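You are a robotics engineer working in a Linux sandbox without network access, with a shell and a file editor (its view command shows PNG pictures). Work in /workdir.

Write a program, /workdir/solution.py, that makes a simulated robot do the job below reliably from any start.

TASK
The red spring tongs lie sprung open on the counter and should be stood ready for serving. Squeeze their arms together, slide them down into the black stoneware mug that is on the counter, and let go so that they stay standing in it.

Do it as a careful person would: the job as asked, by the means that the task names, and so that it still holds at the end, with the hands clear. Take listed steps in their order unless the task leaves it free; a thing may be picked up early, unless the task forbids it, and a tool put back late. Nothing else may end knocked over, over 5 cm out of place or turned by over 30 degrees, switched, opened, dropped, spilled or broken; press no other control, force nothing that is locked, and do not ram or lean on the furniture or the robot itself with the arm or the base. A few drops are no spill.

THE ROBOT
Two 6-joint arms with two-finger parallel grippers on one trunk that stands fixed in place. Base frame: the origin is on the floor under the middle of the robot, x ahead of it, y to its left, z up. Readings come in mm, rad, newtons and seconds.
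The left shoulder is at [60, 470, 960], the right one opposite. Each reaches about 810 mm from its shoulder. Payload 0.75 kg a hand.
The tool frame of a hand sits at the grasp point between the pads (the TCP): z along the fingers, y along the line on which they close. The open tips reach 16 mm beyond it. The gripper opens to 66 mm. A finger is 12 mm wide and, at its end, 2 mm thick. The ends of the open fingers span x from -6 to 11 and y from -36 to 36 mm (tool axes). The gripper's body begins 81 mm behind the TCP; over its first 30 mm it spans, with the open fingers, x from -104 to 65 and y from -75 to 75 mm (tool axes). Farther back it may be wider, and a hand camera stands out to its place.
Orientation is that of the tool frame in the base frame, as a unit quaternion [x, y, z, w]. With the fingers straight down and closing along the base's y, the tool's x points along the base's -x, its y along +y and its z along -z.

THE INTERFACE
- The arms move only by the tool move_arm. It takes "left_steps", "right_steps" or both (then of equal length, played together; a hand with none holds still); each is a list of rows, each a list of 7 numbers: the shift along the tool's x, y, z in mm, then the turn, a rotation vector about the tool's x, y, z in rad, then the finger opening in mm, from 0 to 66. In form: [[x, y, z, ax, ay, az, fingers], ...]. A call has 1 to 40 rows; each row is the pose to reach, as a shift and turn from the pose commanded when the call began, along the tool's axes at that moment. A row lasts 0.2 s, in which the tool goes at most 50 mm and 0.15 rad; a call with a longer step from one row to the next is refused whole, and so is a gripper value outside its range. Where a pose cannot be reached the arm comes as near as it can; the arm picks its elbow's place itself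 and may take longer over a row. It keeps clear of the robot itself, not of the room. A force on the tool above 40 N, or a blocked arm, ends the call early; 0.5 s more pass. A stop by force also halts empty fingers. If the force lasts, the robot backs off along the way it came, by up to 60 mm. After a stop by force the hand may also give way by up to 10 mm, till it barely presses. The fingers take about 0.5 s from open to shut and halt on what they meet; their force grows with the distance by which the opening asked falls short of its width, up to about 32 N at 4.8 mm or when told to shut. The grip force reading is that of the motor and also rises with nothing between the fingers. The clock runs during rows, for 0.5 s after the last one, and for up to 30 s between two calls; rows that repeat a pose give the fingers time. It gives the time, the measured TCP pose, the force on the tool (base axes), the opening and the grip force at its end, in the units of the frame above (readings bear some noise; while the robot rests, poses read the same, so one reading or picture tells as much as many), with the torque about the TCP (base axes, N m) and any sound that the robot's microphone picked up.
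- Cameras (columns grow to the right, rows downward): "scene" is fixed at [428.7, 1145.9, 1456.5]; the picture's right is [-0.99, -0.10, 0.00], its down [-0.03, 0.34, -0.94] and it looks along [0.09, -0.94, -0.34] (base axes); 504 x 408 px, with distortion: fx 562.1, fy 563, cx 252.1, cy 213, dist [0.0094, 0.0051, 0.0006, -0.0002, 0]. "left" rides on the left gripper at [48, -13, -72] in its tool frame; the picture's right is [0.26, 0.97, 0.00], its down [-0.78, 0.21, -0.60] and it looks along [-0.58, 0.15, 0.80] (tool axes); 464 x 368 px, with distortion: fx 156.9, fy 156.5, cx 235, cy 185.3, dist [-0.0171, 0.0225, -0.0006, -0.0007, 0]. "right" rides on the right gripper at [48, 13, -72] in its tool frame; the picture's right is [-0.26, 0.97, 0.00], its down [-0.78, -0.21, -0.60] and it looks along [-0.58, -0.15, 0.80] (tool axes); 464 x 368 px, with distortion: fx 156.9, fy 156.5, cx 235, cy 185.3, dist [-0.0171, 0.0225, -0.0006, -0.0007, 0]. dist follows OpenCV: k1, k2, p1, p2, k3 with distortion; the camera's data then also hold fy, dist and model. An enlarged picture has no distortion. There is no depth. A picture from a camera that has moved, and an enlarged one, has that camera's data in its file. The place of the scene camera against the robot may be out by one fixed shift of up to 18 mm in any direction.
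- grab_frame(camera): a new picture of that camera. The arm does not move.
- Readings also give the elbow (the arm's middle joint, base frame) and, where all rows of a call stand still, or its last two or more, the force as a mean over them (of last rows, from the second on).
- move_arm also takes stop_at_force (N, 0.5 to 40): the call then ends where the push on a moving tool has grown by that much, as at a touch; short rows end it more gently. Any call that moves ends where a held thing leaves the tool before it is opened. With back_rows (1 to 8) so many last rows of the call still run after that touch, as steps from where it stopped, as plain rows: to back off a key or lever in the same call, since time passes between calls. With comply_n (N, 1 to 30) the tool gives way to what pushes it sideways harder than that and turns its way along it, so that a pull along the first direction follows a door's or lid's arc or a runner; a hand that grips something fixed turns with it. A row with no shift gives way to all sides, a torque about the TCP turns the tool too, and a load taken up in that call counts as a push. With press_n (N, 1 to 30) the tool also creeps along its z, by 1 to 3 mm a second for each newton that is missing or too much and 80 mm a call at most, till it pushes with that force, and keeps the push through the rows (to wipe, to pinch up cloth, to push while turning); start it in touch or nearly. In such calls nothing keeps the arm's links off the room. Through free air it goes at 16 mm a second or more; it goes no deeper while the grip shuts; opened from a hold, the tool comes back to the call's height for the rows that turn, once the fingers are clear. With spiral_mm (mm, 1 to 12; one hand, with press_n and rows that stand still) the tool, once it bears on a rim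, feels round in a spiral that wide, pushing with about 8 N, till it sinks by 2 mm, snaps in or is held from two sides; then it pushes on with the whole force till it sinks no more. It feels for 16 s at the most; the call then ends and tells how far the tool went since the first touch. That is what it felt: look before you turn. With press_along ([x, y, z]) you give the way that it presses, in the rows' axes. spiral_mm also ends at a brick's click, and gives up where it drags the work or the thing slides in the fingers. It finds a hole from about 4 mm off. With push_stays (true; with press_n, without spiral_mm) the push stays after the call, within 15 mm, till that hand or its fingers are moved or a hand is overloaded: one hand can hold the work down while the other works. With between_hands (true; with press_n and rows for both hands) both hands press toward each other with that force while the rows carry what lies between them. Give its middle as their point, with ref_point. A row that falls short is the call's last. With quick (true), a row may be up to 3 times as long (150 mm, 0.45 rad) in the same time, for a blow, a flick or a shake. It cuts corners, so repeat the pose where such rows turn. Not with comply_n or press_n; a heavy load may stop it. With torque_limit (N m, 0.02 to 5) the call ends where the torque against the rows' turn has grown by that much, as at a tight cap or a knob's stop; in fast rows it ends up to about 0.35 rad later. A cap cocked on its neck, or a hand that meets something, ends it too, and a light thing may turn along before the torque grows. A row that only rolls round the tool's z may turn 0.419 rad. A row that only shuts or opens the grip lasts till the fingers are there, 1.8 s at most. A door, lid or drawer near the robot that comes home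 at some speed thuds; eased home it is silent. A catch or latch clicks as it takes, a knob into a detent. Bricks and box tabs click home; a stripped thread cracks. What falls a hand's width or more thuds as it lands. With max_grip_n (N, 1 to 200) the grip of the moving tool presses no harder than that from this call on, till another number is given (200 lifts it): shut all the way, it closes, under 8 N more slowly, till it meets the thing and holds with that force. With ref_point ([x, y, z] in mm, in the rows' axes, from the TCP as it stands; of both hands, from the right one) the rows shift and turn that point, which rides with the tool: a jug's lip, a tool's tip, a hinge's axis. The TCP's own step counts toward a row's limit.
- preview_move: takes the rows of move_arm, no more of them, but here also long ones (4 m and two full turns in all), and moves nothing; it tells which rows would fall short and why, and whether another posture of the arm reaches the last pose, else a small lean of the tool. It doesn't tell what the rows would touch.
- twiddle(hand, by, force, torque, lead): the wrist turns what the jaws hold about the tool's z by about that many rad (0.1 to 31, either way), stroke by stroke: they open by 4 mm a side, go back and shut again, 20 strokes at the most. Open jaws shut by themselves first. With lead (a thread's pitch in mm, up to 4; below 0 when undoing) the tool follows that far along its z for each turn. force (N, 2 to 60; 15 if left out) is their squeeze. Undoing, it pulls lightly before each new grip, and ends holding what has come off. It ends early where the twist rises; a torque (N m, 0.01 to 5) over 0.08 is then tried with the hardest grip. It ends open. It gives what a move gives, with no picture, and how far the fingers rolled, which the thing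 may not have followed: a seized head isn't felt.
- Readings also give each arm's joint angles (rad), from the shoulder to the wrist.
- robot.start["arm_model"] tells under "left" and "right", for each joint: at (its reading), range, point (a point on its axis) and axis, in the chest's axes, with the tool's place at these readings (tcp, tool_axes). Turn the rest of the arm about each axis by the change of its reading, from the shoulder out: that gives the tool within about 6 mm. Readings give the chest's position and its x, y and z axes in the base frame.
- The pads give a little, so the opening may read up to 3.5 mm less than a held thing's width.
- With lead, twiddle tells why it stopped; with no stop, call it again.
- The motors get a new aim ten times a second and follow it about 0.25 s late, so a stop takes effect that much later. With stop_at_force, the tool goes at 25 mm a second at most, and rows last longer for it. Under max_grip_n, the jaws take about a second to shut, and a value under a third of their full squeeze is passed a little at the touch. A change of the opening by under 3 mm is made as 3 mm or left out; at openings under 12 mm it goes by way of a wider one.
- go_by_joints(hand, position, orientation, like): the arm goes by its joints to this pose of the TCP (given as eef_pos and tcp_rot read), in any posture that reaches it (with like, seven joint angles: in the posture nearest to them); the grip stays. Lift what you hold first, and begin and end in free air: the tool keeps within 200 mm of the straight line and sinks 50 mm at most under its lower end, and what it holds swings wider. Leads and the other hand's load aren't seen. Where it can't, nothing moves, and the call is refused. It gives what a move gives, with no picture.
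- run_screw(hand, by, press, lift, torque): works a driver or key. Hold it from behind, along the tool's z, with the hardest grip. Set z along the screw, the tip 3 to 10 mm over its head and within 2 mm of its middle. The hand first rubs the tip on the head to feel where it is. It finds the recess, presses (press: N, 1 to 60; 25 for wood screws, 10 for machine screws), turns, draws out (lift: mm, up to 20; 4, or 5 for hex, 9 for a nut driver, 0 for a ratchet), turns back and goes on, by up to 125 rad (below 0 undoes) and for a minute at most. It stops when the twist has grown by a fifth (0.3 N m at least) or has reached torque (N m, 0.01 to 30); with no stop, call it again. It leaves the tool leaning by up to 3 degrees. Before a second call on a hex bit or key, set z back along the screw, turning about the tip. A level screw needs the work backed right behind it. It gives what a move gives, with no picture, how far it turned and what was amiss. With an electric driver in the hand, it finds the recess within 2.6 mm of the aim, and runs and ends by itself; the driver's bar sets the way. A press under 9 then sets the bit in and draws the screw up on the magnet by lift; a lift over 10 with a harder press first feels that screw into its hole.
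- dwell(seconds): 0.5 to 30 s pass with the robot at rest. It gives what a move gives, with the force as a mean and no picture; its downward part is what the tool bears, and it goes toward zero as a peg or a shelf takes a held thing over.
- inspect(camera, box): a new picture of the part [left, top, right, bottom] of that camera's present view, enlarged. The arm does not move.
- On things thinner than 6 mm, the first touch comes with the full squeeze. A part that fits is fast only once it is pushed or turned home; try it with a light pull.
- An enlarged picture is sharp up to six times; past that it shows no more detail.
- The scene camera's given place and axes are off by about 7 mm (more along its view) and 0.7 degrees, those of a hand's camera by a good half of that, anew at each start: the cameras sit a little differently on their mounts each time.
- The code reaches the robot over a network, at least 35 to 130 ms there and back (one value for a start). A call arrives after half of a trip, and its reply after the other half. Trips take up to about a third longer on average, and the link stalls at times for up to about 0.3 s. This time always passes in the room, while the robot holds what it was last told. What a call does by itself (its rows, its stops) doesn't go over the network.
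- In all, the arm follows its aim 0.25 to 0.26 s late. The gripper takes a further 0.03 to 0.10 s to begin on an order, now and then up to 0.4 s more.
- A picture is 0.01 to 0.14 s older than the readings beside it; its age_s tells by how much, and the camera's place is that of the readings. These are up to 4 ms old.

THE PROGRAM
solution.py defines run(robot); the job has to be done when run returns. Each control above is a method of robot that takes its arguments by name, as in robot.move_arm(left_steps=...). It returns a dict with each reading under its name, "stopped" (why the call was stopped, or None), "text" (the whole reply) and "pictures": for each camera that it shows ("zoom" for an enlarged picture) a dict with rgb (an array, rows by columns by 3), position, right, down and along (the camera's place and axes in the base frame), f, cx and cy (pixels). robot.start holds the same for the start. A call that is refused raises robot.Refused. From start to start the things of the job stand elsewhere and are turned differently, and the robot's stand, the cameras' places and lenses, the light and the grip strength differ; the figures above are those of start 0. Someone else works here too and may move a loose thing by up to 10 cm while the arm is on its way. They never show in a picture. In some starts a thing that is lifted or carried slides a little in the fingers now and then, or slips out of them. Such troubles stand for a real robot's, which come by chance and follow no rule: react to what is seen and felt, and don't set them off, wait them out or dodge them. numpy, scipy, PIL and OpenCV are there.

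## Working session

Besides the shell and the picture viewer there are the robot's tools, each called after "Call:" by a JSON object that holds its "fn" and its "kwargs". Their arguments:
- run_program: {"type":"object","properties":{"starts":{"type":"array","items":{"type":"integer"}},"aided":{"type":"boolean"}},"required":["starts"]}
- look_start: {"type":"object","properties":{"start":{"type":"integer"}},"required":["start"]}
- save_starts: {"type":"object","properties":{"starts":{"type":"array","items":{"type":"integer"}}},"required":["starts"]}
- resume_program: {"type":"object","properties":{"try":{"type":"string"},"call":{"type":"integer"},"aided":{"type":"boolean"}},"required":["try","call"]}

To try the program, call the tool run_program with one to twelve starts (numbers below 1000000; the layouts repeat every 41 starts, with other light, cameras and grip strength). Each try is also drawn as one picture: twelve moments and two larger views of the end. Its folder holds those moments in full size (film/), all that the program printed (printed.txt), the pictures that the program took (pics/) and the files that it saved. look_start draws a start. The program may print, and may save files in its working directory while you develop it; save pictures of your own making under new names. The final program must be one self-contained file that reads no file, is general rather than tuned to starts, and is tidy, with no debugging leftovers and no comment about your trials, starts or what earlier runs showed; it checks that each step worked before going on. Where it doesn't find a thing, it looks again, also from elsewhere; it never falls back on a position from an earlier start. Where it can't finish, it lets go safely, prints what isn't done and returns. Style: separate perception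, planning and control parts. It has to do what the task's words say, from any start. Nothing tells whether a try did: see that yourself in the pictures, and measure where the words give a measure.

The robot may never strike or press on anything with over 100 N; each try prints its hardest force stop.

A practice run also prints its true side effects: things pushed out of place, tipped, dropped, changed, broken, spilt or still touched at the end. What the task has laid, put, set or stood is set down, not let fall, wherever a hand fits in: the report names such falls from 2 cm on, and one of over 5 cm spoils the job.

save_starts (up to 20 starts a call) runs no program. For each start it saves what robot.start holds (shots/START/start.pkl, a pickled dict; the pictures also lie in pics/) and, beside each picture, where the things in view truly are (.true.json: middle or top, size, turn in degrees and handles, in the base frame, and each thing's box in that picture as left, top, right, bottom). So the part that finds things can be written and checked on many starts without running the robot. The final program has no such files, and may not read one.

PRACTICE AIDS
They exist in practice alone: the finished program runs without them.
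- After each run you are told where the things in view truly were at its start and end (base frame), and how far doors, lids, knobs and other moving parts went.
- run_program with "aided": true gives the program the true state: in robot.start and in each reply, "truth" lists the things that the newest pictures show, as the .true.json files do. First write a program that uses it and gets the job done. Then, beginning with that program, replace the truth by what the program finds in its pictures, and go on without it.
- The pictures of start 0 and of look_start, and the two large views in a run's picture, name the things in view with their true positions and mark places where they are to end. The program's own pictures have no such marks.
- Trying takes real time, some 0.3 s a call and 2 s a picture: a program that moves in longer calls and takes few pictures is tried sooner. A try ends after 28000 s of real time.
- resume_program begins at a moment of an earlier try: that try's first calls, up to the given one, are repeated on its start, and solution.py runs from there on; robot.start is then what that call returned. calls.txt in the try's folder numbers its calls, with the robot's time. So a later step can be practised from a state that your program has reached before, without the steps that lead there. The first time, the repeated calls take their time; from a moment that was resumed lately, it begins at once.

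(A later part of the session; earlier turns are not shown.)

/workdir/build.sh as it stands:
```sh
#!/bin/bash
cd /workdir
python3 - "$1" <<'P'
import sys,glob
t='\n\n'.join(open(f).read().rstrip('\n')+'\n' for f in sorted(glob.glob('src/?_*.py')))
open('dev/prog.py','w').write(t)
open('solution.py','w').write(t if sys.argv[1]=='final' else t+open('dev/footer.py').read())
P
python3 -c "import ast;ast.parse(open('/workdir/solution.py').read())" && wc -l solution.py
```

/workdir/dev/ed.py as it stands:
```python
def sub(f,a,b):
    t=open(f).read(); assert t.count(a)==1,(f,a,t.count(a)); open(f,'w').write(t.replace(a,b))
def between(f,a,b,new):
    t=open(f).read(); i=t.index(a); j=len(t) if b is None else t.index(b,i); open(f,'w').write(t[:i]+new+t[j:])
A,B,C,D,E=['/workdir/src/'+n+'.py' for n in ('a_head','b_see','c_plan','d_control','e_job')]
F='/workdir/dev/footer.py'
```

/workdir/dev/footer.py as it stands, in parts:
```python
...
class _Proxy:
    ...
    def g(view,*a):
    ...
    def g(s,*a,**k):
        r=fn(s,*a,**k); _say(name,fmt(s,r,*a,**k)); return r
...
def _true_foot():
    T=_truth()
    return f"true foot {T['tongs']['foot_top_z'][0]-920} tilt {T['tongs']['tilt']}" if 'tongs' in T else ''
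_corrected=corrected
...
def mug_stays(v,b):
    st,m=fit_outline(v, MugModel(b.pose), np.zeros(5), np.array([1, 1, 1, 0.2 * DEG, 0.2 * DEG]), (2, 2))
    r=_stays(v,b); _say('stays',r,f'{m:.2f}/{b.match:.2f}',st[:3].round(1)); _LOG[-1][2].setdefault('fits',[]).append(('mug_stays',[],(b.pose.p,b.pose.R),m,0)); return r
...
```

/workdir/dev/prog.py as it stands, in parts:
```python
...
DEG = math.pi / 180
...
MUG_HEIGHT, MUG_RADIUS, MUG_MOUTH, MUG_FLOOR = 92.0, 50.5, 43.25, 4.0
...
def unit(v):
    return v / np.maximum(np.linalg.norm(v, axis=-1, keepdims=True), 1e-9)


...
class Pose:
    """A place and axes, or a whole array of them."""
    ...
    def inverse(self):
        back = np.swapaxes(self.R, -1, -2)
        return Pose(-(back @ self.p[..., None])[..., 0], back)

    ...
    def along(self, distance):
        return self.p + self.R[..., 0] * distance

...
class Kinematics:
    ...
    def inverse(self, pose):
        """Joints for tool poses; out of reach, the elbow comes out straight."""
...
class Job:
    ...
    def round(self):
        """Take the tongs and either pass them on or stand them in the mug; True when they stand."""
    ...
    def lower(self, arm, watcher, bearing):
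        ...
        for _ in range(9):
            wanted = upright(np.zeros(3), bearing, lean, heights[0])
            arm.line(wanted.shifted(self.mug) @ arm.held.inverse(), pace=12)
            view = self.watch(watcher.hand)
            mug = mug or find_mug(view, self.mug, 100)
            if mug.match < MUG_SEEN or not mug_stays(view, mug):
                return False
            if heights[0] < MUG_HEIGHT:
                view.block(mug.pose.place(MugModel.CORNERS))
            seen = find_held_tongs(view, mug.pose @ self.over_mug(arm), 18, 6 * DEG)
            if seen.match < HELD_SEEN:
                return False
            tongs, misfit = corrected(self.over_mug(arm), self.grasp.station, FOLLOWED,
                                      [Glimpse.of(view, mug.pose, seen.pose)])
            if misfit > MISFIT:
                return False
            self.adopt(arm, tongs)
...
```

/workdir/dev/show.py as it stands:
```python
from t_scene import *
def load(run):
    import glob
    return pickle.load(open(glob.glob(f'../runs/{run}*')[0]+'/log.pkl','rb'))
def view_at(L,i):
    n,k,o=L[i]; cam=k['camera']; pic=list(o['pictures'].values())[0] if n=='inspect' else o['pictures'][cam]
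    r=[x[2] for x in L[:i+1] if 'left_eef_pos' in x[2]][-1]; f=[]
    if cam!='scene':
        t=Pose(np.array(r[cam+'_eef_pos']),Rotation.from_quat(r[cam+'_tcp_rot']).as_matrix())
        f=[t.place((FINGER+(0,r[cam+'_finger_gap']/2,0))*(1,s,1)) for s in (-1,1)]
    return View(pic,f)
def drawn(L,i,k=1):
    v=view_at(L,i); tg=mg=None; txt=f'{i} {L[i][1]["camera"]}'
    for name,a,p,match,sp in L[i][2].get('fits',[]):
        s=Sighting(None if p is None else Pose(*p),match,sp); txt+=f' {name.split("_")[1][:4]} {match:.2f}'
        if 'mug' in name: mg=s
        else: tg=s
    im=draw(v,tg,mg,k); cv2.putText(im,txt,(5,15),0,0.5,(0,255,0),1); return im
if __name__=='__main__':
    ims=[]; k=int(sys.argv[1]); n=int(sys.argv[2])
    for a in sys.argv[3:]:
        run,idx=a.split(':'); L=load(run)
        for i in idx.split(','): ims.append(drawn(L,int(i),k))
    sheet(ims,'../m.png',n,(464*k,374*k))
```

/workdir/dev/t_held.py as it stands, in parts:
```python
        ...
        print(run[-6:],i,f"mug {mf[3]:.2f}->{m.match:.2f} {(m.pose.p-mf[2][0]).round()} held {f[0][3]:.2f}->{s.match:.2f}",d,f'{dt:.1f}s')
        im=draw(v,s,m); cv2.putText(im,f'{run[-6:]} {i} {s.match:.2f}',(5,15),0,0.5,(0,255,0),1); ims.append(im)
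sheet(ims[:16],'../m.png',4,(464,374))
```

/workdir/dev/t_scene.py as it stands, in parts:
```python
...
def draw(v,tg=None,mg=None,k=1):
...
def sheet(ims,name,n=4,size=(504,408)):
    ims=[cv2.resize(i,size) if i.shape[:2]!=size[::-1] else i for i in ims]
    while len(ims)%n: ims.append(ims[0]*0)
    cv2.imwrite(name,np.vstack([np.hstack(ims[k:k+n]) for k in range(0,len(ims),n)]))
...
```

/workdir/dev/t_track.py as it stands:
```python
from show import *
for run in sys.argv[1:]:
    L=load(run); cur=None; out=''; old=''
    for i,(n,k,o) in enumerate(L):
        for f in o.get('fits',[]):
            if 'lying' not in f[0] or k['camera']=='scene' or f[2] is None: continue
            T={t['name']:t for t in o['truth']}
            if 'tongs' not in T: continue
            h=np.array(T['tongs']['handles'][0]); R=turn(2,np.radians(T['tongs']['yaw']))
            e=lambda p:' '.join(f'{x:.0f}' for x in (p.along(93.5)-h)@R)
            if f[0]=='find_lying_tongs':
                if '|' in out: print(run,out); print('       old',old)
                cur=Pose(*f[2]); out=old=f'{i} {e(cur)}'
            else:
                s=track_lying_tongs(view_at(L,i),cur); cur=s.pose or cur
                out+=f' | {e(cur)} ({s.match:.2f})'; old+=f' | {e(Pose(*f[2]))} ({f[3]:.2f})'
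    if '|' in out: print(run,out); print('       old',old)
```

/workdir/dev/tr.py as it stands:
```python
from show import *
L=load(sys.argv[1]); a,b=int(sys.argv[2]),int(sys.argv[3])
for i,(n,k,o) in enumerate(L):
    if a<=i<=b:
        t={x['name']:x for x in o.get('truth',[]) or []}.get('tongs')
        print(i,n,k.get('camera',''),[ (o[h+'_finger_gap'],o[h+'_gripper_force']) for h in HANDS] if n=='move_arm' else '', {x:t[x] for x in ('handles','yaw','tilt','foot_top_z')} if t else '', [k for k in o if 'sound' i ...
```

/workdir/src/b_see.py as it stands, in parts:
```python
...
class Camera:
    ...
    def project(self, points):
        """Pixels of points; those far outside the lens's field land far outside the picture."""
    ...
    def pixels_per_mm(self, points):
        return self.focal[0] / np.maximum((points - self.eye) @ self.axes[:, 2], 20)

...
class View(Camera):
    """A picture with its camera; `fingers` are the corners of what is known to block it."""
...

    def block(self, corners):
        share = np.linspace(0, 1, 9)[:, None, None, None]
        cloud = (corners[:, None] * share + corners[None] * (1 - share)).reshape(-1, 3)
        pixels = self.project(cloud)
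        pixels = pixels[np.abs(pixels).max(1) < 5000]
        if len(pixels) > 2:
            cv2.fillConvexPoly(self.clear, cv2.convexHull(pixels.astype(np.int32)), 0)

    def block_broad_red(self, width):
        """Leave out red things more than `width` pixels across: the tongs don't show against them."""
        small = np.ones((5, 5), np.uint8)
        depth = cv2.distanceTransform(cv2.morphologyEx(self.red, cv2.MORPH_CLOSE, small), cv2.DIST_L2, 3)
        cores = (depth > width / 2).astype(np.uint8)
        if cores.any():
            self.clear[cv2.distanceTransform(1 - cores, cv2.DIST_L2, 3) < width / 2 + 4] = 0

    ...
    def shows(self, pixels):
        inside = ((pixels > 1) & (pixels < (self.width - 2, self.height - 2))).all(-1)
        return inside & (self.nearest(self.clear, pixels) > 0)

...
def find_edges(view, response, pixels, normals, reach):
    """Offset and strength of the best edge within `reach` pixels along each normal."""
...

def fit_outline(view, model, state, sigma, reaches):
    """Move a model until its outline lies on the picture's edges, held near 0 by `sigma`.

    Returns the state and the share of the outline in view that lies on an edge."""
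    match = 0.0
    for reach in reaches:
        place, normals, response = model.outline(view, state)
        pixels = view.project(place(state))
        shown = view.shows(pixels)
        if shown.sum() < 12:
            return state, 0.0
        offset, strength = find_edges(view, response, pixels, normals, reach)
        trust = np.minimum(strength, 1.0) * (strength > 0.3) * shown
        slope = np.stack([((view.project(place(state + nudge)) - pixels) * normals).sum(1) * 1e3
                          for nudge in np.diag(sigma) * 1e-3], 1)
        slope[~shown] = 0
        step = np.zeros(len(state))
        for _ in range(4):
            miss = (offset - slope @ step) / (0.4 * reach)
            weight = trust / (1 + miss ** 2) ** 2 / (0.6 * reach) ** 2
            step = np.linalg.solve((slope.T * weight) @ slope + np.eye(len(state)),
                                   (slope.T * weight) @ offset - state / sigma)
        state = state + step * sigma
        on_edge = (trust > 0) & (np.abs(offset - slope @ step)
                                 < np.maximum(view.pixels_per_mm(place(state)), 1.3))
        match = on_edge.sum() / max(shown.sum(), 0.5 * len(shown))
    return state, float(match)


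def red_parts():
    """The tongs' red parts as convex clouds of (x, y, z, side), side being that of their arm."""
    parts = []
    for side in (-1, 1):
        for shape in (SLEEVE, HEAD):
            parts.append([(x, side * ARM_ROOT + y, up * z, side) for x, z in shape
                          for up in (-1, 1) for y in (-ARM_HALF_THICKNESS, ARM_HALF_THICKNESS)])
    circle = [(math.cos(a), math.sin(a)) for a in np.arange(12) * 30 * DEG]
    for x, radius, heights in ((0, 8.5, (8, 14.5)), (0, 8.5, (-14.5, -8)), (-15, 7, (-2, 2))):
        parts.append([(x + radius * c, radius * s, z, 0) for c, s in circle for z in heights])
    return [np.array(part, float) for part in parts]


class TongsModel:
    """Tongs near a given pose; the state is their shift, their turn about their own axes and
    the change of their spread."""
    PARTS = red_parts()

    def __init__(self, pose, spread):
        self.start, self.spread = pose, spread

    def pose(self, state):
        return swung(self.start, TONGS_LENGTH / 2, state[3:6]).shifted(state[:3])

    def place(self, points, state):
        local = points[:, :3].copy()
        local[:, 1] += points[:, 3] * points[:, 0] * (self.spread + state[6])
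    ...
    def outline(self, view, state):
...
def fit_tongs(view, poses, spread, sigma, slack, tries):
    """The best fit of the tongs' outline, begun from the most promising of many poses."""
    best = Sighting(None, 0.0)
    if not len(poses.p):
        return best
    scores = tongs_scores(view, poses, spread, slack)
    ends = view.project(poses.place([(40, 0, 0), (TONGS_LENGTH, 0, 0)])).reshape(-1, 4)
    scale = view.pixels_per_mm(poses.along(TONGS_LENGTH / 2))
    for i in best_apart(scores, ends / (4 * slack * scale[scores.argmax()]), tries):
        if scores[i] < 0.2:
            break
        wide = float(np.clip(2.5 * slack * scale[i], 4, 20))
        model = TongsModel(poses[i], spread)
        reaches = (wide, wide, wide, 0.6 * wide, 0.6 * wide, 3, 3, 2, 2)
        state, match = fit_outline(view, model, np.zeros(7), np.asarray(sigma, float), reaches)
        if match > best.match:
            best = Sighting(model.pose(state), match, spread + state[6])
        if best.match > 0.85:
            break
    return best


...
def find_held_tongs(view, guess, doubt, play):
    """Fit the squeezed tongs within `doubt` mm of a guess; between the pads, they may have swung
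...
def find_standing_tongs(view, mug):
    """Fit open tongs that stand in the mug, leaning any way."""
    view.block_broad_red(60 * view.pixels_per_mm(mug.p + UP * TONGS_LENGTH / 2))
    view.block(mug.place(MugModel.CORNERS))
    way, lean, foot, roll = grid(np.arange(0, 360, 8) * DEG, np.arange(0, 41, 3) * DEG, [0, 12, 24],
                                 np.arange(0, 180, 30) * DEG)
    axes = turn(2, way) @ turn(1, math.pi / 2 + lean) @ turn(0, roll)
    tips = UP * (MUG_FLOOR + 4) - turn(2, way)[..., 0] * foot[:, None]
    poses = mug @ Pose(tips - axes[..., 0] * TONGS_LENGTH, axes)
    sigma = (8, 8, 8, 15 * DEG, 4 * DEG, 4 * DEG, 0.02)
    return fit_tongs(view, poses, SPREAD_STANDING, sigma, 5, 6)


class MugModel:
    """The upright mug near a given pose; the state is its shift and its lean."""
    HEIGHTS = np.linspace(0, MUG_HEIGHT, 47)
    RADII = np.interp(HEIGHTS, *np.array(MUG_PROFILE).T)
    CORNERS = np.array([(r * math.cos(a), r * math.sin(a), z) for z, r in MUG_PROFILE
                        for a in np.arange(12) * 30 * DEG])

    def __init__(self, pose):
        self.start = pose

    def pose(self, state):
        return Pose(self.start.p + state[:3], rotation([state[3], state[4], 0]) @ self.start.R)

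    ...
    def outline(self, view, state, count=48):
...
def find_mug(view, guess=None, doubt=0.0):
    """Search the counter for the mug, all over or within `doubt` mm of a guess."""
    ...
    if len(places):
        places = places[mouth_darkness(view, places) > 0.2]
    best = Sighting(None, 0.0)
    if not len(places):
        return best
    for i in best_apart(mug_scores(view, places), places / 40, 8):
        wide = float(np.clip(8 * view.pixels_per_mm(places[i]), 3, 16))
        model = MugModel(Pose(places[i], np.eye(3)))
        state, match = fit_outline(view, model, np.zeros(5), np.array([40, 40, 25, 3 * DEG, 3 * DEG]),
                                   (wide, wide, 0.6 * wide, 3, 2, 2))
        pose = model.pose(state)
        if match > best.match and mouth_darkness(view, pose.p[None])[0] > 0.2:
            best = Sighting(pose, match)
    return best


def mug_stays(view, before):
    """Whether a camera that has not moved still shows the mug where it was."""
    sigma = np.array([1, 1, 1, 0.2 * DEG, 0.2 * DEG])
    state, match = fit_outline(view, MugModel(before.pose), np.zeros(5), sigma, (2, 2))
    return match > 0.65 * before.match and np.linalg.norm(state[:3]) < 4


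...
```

View /workdir/m.png

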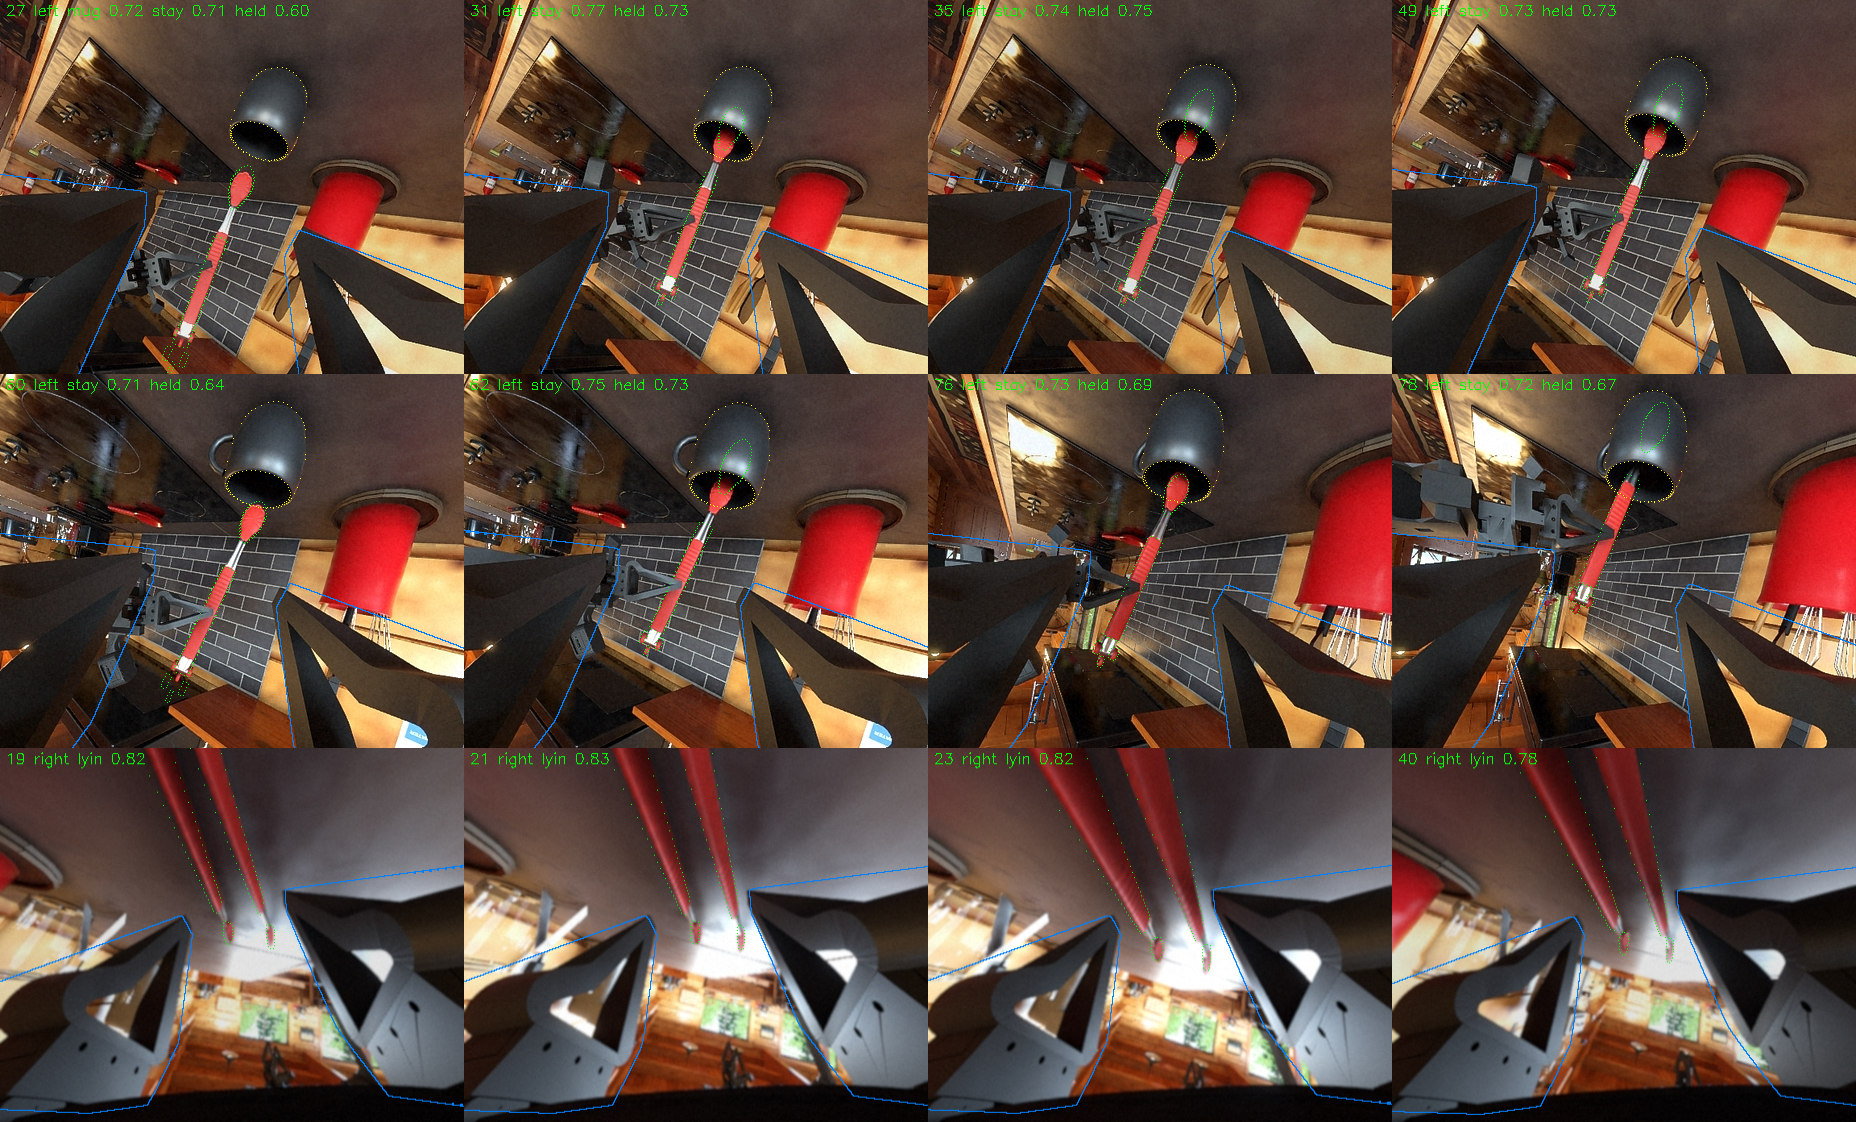

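```bash
cd /workdir; python3 - <<'P'
import sys; sys.path.insert(0,'/workdir/dev')
from ed import *
between(B,'def fit_outline','def red_parts','''def fit_outline(view, model, sigma, reaches):
    """Move a model until its outline lies on the picture's edges; `sigma` holds its state near 0.
    Blur may widen the outline all round by about the model's BLOOM pixels.

    Returns the state and the share of the outline in view that lies on an edge."""
    scaled, match = np.zeros(len(sigma) + 1), 0.0
    state = scaled[:-1] * sigma
    for reach in reaches:
        place, normals, response = model.outline(view, state)
        pixels = view.project(place(state))
        shown = view.shows(pixels)
        if shown.sum() < 12:
            return state, 0.0
        offset, strength = find_edges(view, response, pixels + scaled[-1] * model.BLOOM * normals,
                                      normals, reach)
        trust = np.minimum(strength, 1.0) * (strength > 0.3) * shown
        slope = [((view.project(place(state + nudge)) - pixels) * normals).sum(1) * 1e3
                 for nudge in np.diag(sigma) * 1e-3]
        slope = np.stack(slope + [np.full(len(pixels), model.BLOOM)], 1) * shown[:, None]
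        step = np.zeros(len(scaled))
        for _ in range(4):
            miss = (offset - slope @ step) / (0.4 * reach)
            weight = trust / (1 + miss ** 2) ** 2 / (0.6 * reach) ** 2
            step = np.linalg.solve((slope.T * weight) @ slope + np.eye(len(scaled)),
                                   (slope.T * weight) @ offset - scaled)
        scaled = scaled + step
        state = scaled[:-1] * sigma
        on_edge = (trust > 0) & (np.abs(offset - slope @ step)
                                 < np.maximum(view.pixels_per_mm(place(state)), 1.3))
        match = on_edge.sum() / max(shown.sum(), 0.5 * len(shown))
    return state, float(match)


''')
sub(B,"    PARTS = red_parts()\n","    PARTS = red_parts()\n    BLOOM = 1.0\n")
sub(B,"    HEIGHTS = np.linspace(0, MUG_HEIGHT, 47)\n","    BLOOM = 0.0\n    HEIGHTS = np.linspace(0, MUG_HEIGHT, 47)\n")
sub(B,"fit_outline(view, model, np.zeros(7), np.asarray(sigma, float), reaches)","fit_outline(view, model, sigma, reaches)")
sub(B,'''        state, match = fit_outline(view, model, np.zeros(5), np.array([40, 40, 25, 3 * DEG, 3 * DEG]),
''','''        state, match = fit_outline(view, model, (40, 40, 25, 3 * DEG, 3 * DEG),
''')
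sub(B,'''    sigma = np.array([1, 1, 1, 0.2 * DEG, 0.2 * DEG])
    state, match = fit_outline(view, MugModel(before.pose), np.zeros(5), sigma, (2, 2))
''','''    state, match = fit_outline(view, MugModel(before.pose), (1, 1, 1, 0.2 * DEG, 0.2 * DEG), (2, 2))
''')
sub(F,"np.zeros(5), np.array([1, 1, 1, 0.2 * DEG, 0.2 * DEG])","np.array([1, 1, 1, 0.2 * DEG, 0.2 * DEG])")
sub(B,'''    def block(self, corners):
        share''','''    def block(self, corners, blocked=True):
        share''')
sub(B,"cv2.convexHull(pixels.astype(np.int32)), 0)","cv2.convexHull(pixels.astype(np.int32)), int(not blocked))")
sub(B,'''    def block_broad_red''','''    def block_mug(self, mug):
        """Leave out what the mug's wall hides."""
        self.block(mug.place(MugModel.CORNERS))
        self.block(mug.place(MugModel.CORNERS[-12:] * (0.9, 0.9, 1)), blocked=False)

    def block_broad_red''')
sub(B,"    view.block(mug.place(MugModel.CORNERS))\n    way","    view.block_mug(mug)\n    way")
sub(E,"view.block(mug.pose.place(MugModel.CORNERS))","view.block_mug(mug.pose)")
P
./build.sh dev; cd dev; cat > t_held2.py <<'P'
from show import *
import glob
E=[];ims=[]
for run in sys.argv[1:]:
    L=load(run); out=''
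    for i,(n,k,o) in enumerate(L):
        f=[x for x in o.get('fits',[]) if 'held' in x[0]]
        if not f or k['camera']=='scene' or f[0][2] is None: continue
        v=view_at(L,i); g=Pose(*f[0][1][0]); mf=[x for x in o['fits'] if 'mug' in x[0]][0]; m=Pose(*mf[2])
        if (m.inverse()@g).along(260)[2]<92: v.block_mug(m)
        s=find_held_tongs(v,g,*f[0][1][1:]); old=Pose(*f[0][2])
        if s.pose is None: out+=f' {i}:none'; continue
        foot={t['name']:t for t in o['truth']}['tongs']['foot_top_z'][0]-920
        ray=unit(g.along(130)-v.eye); dep=lambda p:(p.along(130)-g.along(130))@ray
        z=lambda p:(m.inverse()@p).along(260)[2]-foot
        lat=lambda p:np.linalg.norm(np.cross(p.along(260)-g.along(260),unit(g.along(260)-v.eye)))
        if f[0][1][1]<20: E.append([f[0][3],s.match,dep(old),dep(s.pose),lat(old),lat(s.pose),z(old),z(s.pose)])
        if f[0][1][1]<20 and lat(s.pose)>7:
            im=draw(v,s,None); cv2.putText(im,f'{run[-6:]} {i} {s.match:.2f}',(5,15),0,0.5,(0,255,0),1); ims.append(im)
        out+=f' {i}:{dep(old):.0f}/{dep(s.pose):.0f}'
    print(run,out)
E=np.array(E); print('mean',E.mean(0).round(2)); print('std',E.std(0).round(2)); print('max',np.abs(E).max(0).round(2), 'min match',E[:,1].min())
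if ims: sheet(ims[:12],'../m.png',4,(464,374))
P
python3 t_held2.py 011_start{0,5,8,9,10,11}
```

```text
1603 solution.py
011_start0  45:-39/-43 47:7/-11 50:2/2 52:3/4 54:6/8 56:-8/2
011_start5  46:-14/-14 48:-4/-12 53:-12/-5 55:6/4 58:-3/2 60:-25/6 62:-29/11 67:-14/-14 69:-3/-4 72:4/5 74:4/5 76:8/5 78:-6/7 80:-4/9 82:-9/-9
011_start8  22:0/2 24:7/8 27:-44/2 29:-36/10 31:-30/10 33:6/15 35:-39/12 40:-36/-2 42:35/40 45:-24/24 47:-24/22 49:-32/21 55:6/6 57:16/-35 60:4/2 62:7/5 64:5/5 66:-7/-5
011_start9  47:-14/-8 49:-4/-5 52:7/4 54:5/5 56:2/1 58:-20/-10
011_start10  53:-11/-12 55:-0/-0 58:1/2 60:-19/2 62:7/7 64:-33/9 71:-13/-13 73:-1/-7 76:1/3 78:4/4 80:-2/-2 82:-2/-2
011_start11  46:-12/13 48:-36/-37 51:11/11 53:10/6 55:6/8 57:3/4
mean [ 0.7   0.75 -7.05  5.7   7.84  3.5  -1.26 -2.42]
std [ 0.06  0.06 15.63  6.8  10.29  2.96  4.35  3.4 ]
max [ 0.81  0.85 43.99 24.36 38.34 15.07  9.86 10.53] min match 0.6015037593984962
```

```bash
cd /workdir/dev; python3 t_scene.py | cut -c1-150; python3 t_track.py 011_start{0,5,8,9,10,11} 009_start4 | grep -v old| cut -c1-200
```

```text
0 tongs 0.87 [-12.   4.  20.] -1 sp 0.106 | mug 0.91 [-16.  -4.  20.] dark 0.61 0.7 0.4
1 tongs 0.75 [-22.  55.  -3.] 3 sp 0.116 | mug 0.82 [ -5. -13.  21.] dark 1.55 0.4 0.3
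2 tongs 0.87 [ 9. -3. 10.] 0 sp 0.113 | mug 0.69 [ 122. -380.  -25.] dark 0.80 0.7 0.3
3 tongs 0.79 [-21.  -3.  15.] 0 sp 0.108 | mug 0.71 [-27.  -2.  21.] dark 0.64 0.4 0.3
4 tongs 0.84 [-23.   6.  18.] -1 sp 0.104 | mug 0.47 [  30. -294.    8.] dark 0.71 0.5 0.3
5 tongs 0.74 [ 4. -4.  7.] 1 sp 0.111 | mug 0.64 [ 2. 17. 14.] dark 0.21 0.6 1.0
6 tongs 0.61 [-21.  45.   2.] -1 sp 0.115 | mug 0.83 [  4. -16.  24.] dark 1.70 0.4 0.5
7 tongs 0.85 [-2. 23.  8.] 1 sp 0.112 | mug 0.67 [-6. 33.  8.] dark 0.41 0.3 0.3
8 tongs 0.78 [-8. 21. 19.] -1 sp 0.116 | mug 0.75 [  9. -10.  38.] dark 1.61 0.4 0.7
9 tongs 0.77 [ 4.  6. 12.] -1 sp 0.110 | mug 0.73 [10. 10. 10.] dark 0.55 0.7 0.2
10 tongs 0.68 [-8. 16.  0.] 0 sp 0.109 | mug 0.77 [-8. -9.  9.] dark 0.99 0.6 0.6
11 tongs 0.82 [-0. -2. 20.] -2 sp 0.113 | mug 0.71 [ 2. 12. 28.] dark 1.00 0.6 0.3
12 tongs 0.87 [-8. 10.  3.] 2 sp 0.112 | mug 0.89 [  6. -14.  20.] dark 1.44 0.5 0.6
13 tongs 0.64 [14. -1.  2.] -1 sp 0.106 | mug 0.82 [  6. -19.  15.] dark 1.04 0.4 0.3
14 tongs 0.79 [-3.  2. 21.] -1 sp 0.112 | mug 0.69 [-5. 14. 29.] dark 0.91 0.7 0.9
15 tongs 0.82 [16.  9. -4.] 1 sp 0.109 | mug 0.66 [-44. -19.  23.] dark 0.83 0.4 0.3
16 tongs 0.85 [15. 43.  2.] 0 sp 0.112 | mug 0.85 [ -5. -18.  36.] dark 1.48 0.4 0.3
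17 tongs 0.82 [-3. 13.  0.] 0 sp 0.109 | mug 0.81 [  5. -22.  16.] dark 1.39 0.4 0.7
18 tongs 0.80 [5. 6. 8.] 1 sp 0.113 | mug 0.81 [11.  4. 13.] dark 1.80 0.5 0.4
19 tongs 0.79 [ 7.  9. 13.] 1 sp 0.113 | mug 0.60 [169. 308.  22.] dark 0.23 0.7 0.2
20 tongs 0.83 [11.  2. 23.] 0 sp 0.113 | mug 0.68 [17. -8. 26.] dark 1.58 0.6 0.7
21 tongs 0.54 [ 32. -17.   4.] 2 sp 0.115 | mug 0.49 [ 106. -292.   22.] dark 0.73 0.4 0.4
22 tongs 0.77 [ -6. -18.  16.] -0 sp 0.112 | mug 0.76 [ -5. -18.  21.] dark 1.06 0.7 0.4
23 tongs 0.87 [ -5. -17.  16.] -1 sp 0.111 | mug 0.74 [-14. -38.  33.] dark 1.02 0.3 0.6
24 tongs 0.85 [4. 1. 4.] -1 sp 0.113 | mug 0.75 [-10. -34.  27.] dark 1.22 0.3 0.3
25 tongs 0.85 [ 7. 32. 19.] -3 sp 0.113 | mug 0.75 [-12.  -8.  31.] dark 0.97 0.5 0.3
26 tongs 0.82 [-6. 16.  4.] -1 sp 0.115 | mug 0.93 [-7. 17.  3.] dark 1.53 0.8 0.3
27 tongs 0.42 [-23.  67.  -3.] -9 sp 0.112 | mug 0.73 [-15.   8.   6.] dark 0.97 0.6 0.2
28 tongs 0.33 [-24.  55.  -2.] 4 sp 0.113 | mug 0.79 [-12.  -8.  26.] dark 0.97 0.4 0.3
29 tongs 0.78 [ 3. -1.  7.] 2 sp 0.113 | mug 0.78 [  8. -16.  18.] dark 1.22 0.5 0.6
30 tongs 0.72 [-4.  3.  4.] 0 sp 0.108 | mug 0.68 [-7. 20. 10.] dark 0.90 0.6 0.5
011_start0 7 3 -1 10 | 2 2 9 (0.86) | 4 2 8 (0.77) | 3 4 6 (0.81)
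011_start0 31 1 -8 7 | 3 -3 6 (0.83) | 4 -2 7 (0.75) | 5 -0 8 (0.79) | 6 2 8 (0.74)
011_start5 7 -3 3 3 | 1 3 3 (0.83) | 4 1 4 (0.78) | 8 1 4 (0.80)
011_start5 31 -1 -3 8 | -42 6 3 (0.82) | -46 1 1 (0.55) | -37 -1 -3 (0.73) | -33 0 -5 (0.63) | -31 1 -5 (0.59)
011_start8 10 -11 6 5 | -11 2 3 (0.93) | -10 2 2 (0.84) | -9 1 2 (0.85)
011_start9 17 -4 3 -4 | -1 2 -5 (0.86) | 2 1 -6 (0.84) | 6 0 -6 (0.83)
011_start9 34 -7 3 -5 | -4 -1 -7 (0.85) | -1 -1 -9 (0.78) | 4 -0 -8 (0.78) | 5 -1 -8 (0.85)
011_start10 17 -3 -3 15 | -3 -4 14 (0.91) | -2 -6 12 (0.87) | -1 -8 10 (0.85)
011_start10 41 -2 -1 5 | -2 -2 4 (0.89) | -2 -3 4 (0.87) | -1 -3 3 (0.82)
011_start11 8 0 -2 9 | 0 2 8 (0.80) | 1 3 8 (0.78) | 3 3 9 (0.83)
011_start11 33 -13 9 7 | -14 4 7 (0.77) | -12 4 7 (0.83) | -10 3 6 (0.77) | -10 2 5 (0.75)
009_start4 12 3 8 6 | 6 5 7 (0.81) | 7 3 5 (0.77) | 8 3 3 (0.77)
```

View /workdir/m.png

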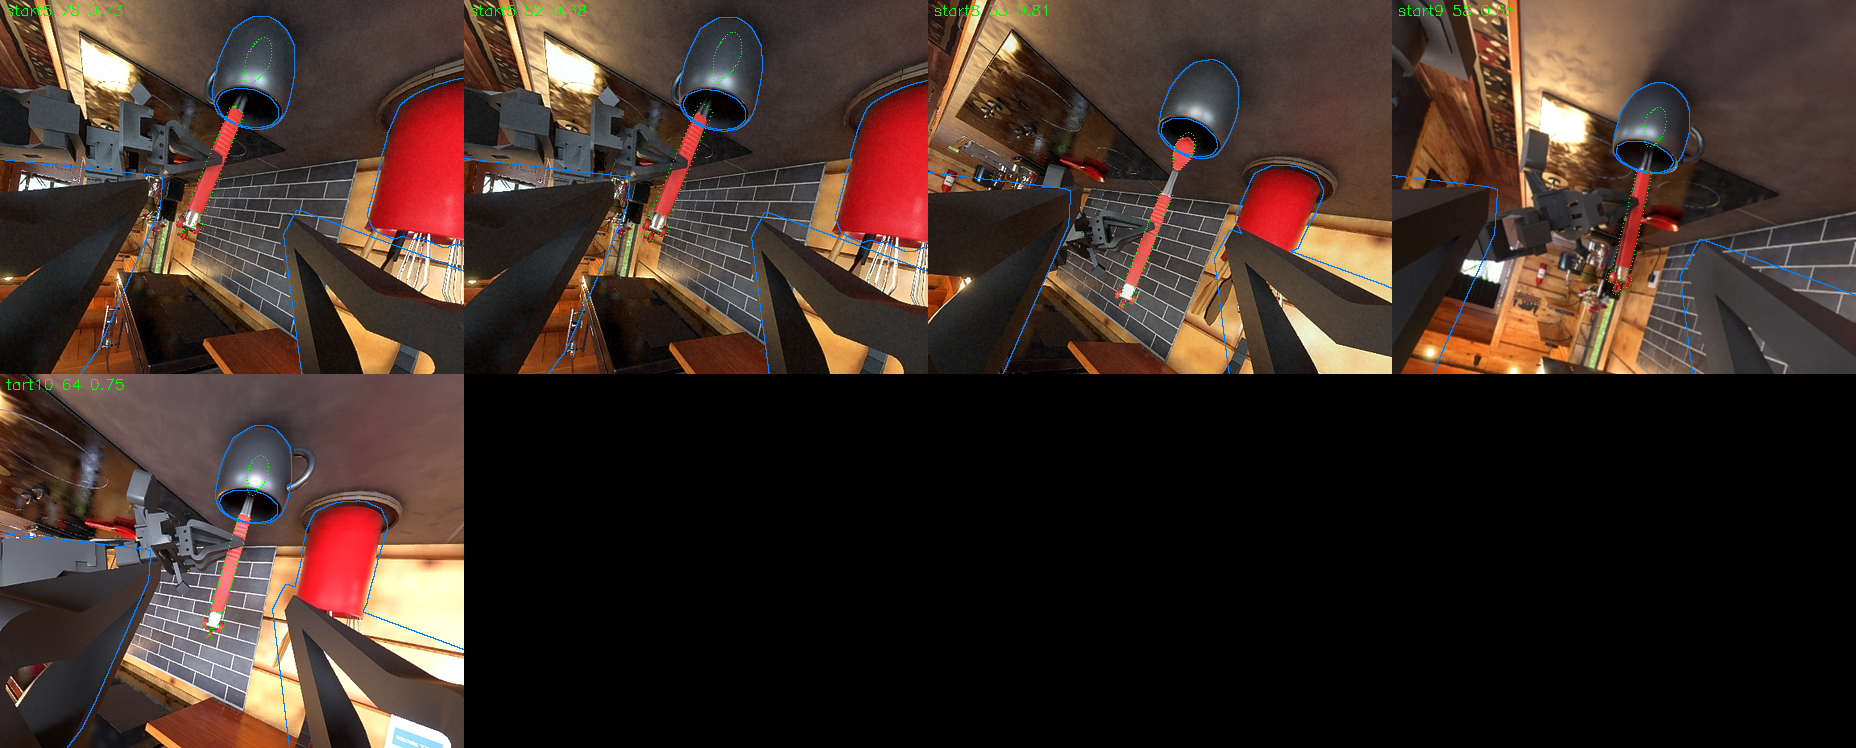

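```bash
cd /workdir/dev; grep -E "^\[(3[1-9]|4[0-1])\]" ../runs/011_start5/events.txt | cut -c1-150; python3 tr.py 011_start5 31 41 | cut -c1-150; python3 - <<'P'
from show import *
ims=[]
for i in (2,4,19,21):
    s=pickle.load(open(f'../shots/{i}/start.pkl','rb')); v=View(s['pictures']['scene']); ims.append(draw(v,None,find_mug(v)))
L=load('011_start5')
for i in (31,33,35,39): ims.append(drawn(L,i))
sheet(ims,'../m.png',4,(504,408))
P
```

```text
[31] find_lying_tongs right grab 0.81 [387. -73. 942.] dir [ 0.2  -0.98  0.02] sp 0.106 err [-3.  0.  8.] 0.4s
[31] plan right s120 p5 r7 f1 relay False
[32] follow right [389. -93. 997.] err [0.1 0.3 1.2] q [ 0.9  0.5  1.  -0.1  1.6 -0.9] F7 gap 66.0 t64.2
[33] track_lying_tongs right grab 0.83 [405. -90. 936.] dir [ 0.37 -0.93  0.05] sp 0.112 err [-12.  40.   2.] 0.1s
[34] follow right [ 414. -108.  992.] err [ 2.5 -0.3  1.2] q [ 0.8  0.6  0.9 -0.1  1.7 -1.1] F20 gap 66.0 t66.5
[35] track_lying_tongs right grab 0.55 [ 402. -108.  934.] dir [ 0.47 -0.88  0.06] sp 0.107 err [-23.  40.   0.] 0.1s
[36] follow right [ 410. -123.  986.] err [-0.5  0.6 -3.1] q [ 0.8  0.5  1.1 -0.1  1.6 -1.2] F25 gap 66.0 t68.3
[37] track_lying_tongs right grab 0.73 [ 405. -116.  931.] dir [ 0.47 -0.88  0.08] sp 0.110 err [-20.  32.  -3.] 0.1s
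[38] follow right [ 415. -134.  967.] err [-1.   0.9  4. ] q [ 0.8  0.5  1.1 -0.1  1.6 -1.2] F8 gap 66.0 t70.2
[39] track_lying_tongs right grab 0.69 [ 409. -123.  931.] dir [ 0.48 -0.87  0.08] sp 0.113 err [-16.  25.  -3.] 0.0s
[40] follow right [ 422. -144.  942.] err [ 0.6 -0.3 -0.4] q [ 0.8  0.6  1.1 -0.1  1.6 -1.3] F8 gap 66.0 t71.8
[41] track_lying_tongs right grab 0.60 [ 411. -121.  929.] dir [ 0.45 -0.89  0.08] sp 0.111 err [-14.  27.  -5.] 0.1s
31 grab_frame right  {'handles': [[390.0, -73.0, 934.0]], 'yaw': -76.0, 'tilt': 0, 'foot_top_z': [919.0, 950.0]} []
32 move_arm  [(66.0, 0.0), (66.0, 0.2)] {'handles': [[416.0, -128.0, 934.0]], 'yaw': -65.0, 'tilt': 0, 'foot_top_z': [919.0, 950.0]} []
33 grab_frame right  {'handles': [[417.0, -130.0, 934.0]], 'yaw': -65.0, 'tilt': 0, 'foot_top_z': [919.0, 950.0]} []
34 move_arm  [(66.0, 0.1), (66.0, 0.1)] {'handles': [[425.0, -148.0, 934.0]], 'yaw': -59.0, 'tilt': 0, 'foot_top_z': [919.0, 950.0]} []
35 grab_frame right  {'handles': [[425.0, -148.0, 934.0]], 'yaw': -59.0, 'tilt': 0, 'foot_top_z': [919.0, 950.0]} []
36 move_arm  [(66.0, 0.0), (66.0, 0.0)] {'handles': [[425.0, -148.0, 934.0]], 'yaw': -59.0, 'tilt': 0, 'foot_top_z': [919.0, 950.0]} []
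37 grab_frame right  {'handles': [[425.0, -148.0, 934.0]], 'yaw': -59.0, 'tilt': 0, 'foot_top_z': [919.0, 950.0]} []
38 move_arm  [(66.0, 0.1), (66.0, 0.1)] {'handles': [[425.0, -148.0, 934.0]], 'yaw': -59.0, 'tilt': 0, 'foot_top_z': [919.0, 950.0]} []
39 grab_frame right  {'handles': [[425.0, -148.0, 934.0]], 'yaw': -59.0, 'tilt': 0, 'foot_top_z': [919.0, 950.0]} []
40 move_arm  [(66.0, 0.1), (66.0, 0.1)] {'handles': [[425.0, -148.0, 934.0]], 'yaw': -59.0, 'tilt': 0, 'foot_top_z': [919.0, 950.0]} []
41 grab_frame right  {'handles': [[425.0, -148.0, 934.0]], 'yaw': -59.0, 'tilt': 0, 'foot_top_z': [919.0, 950.0]} []
```

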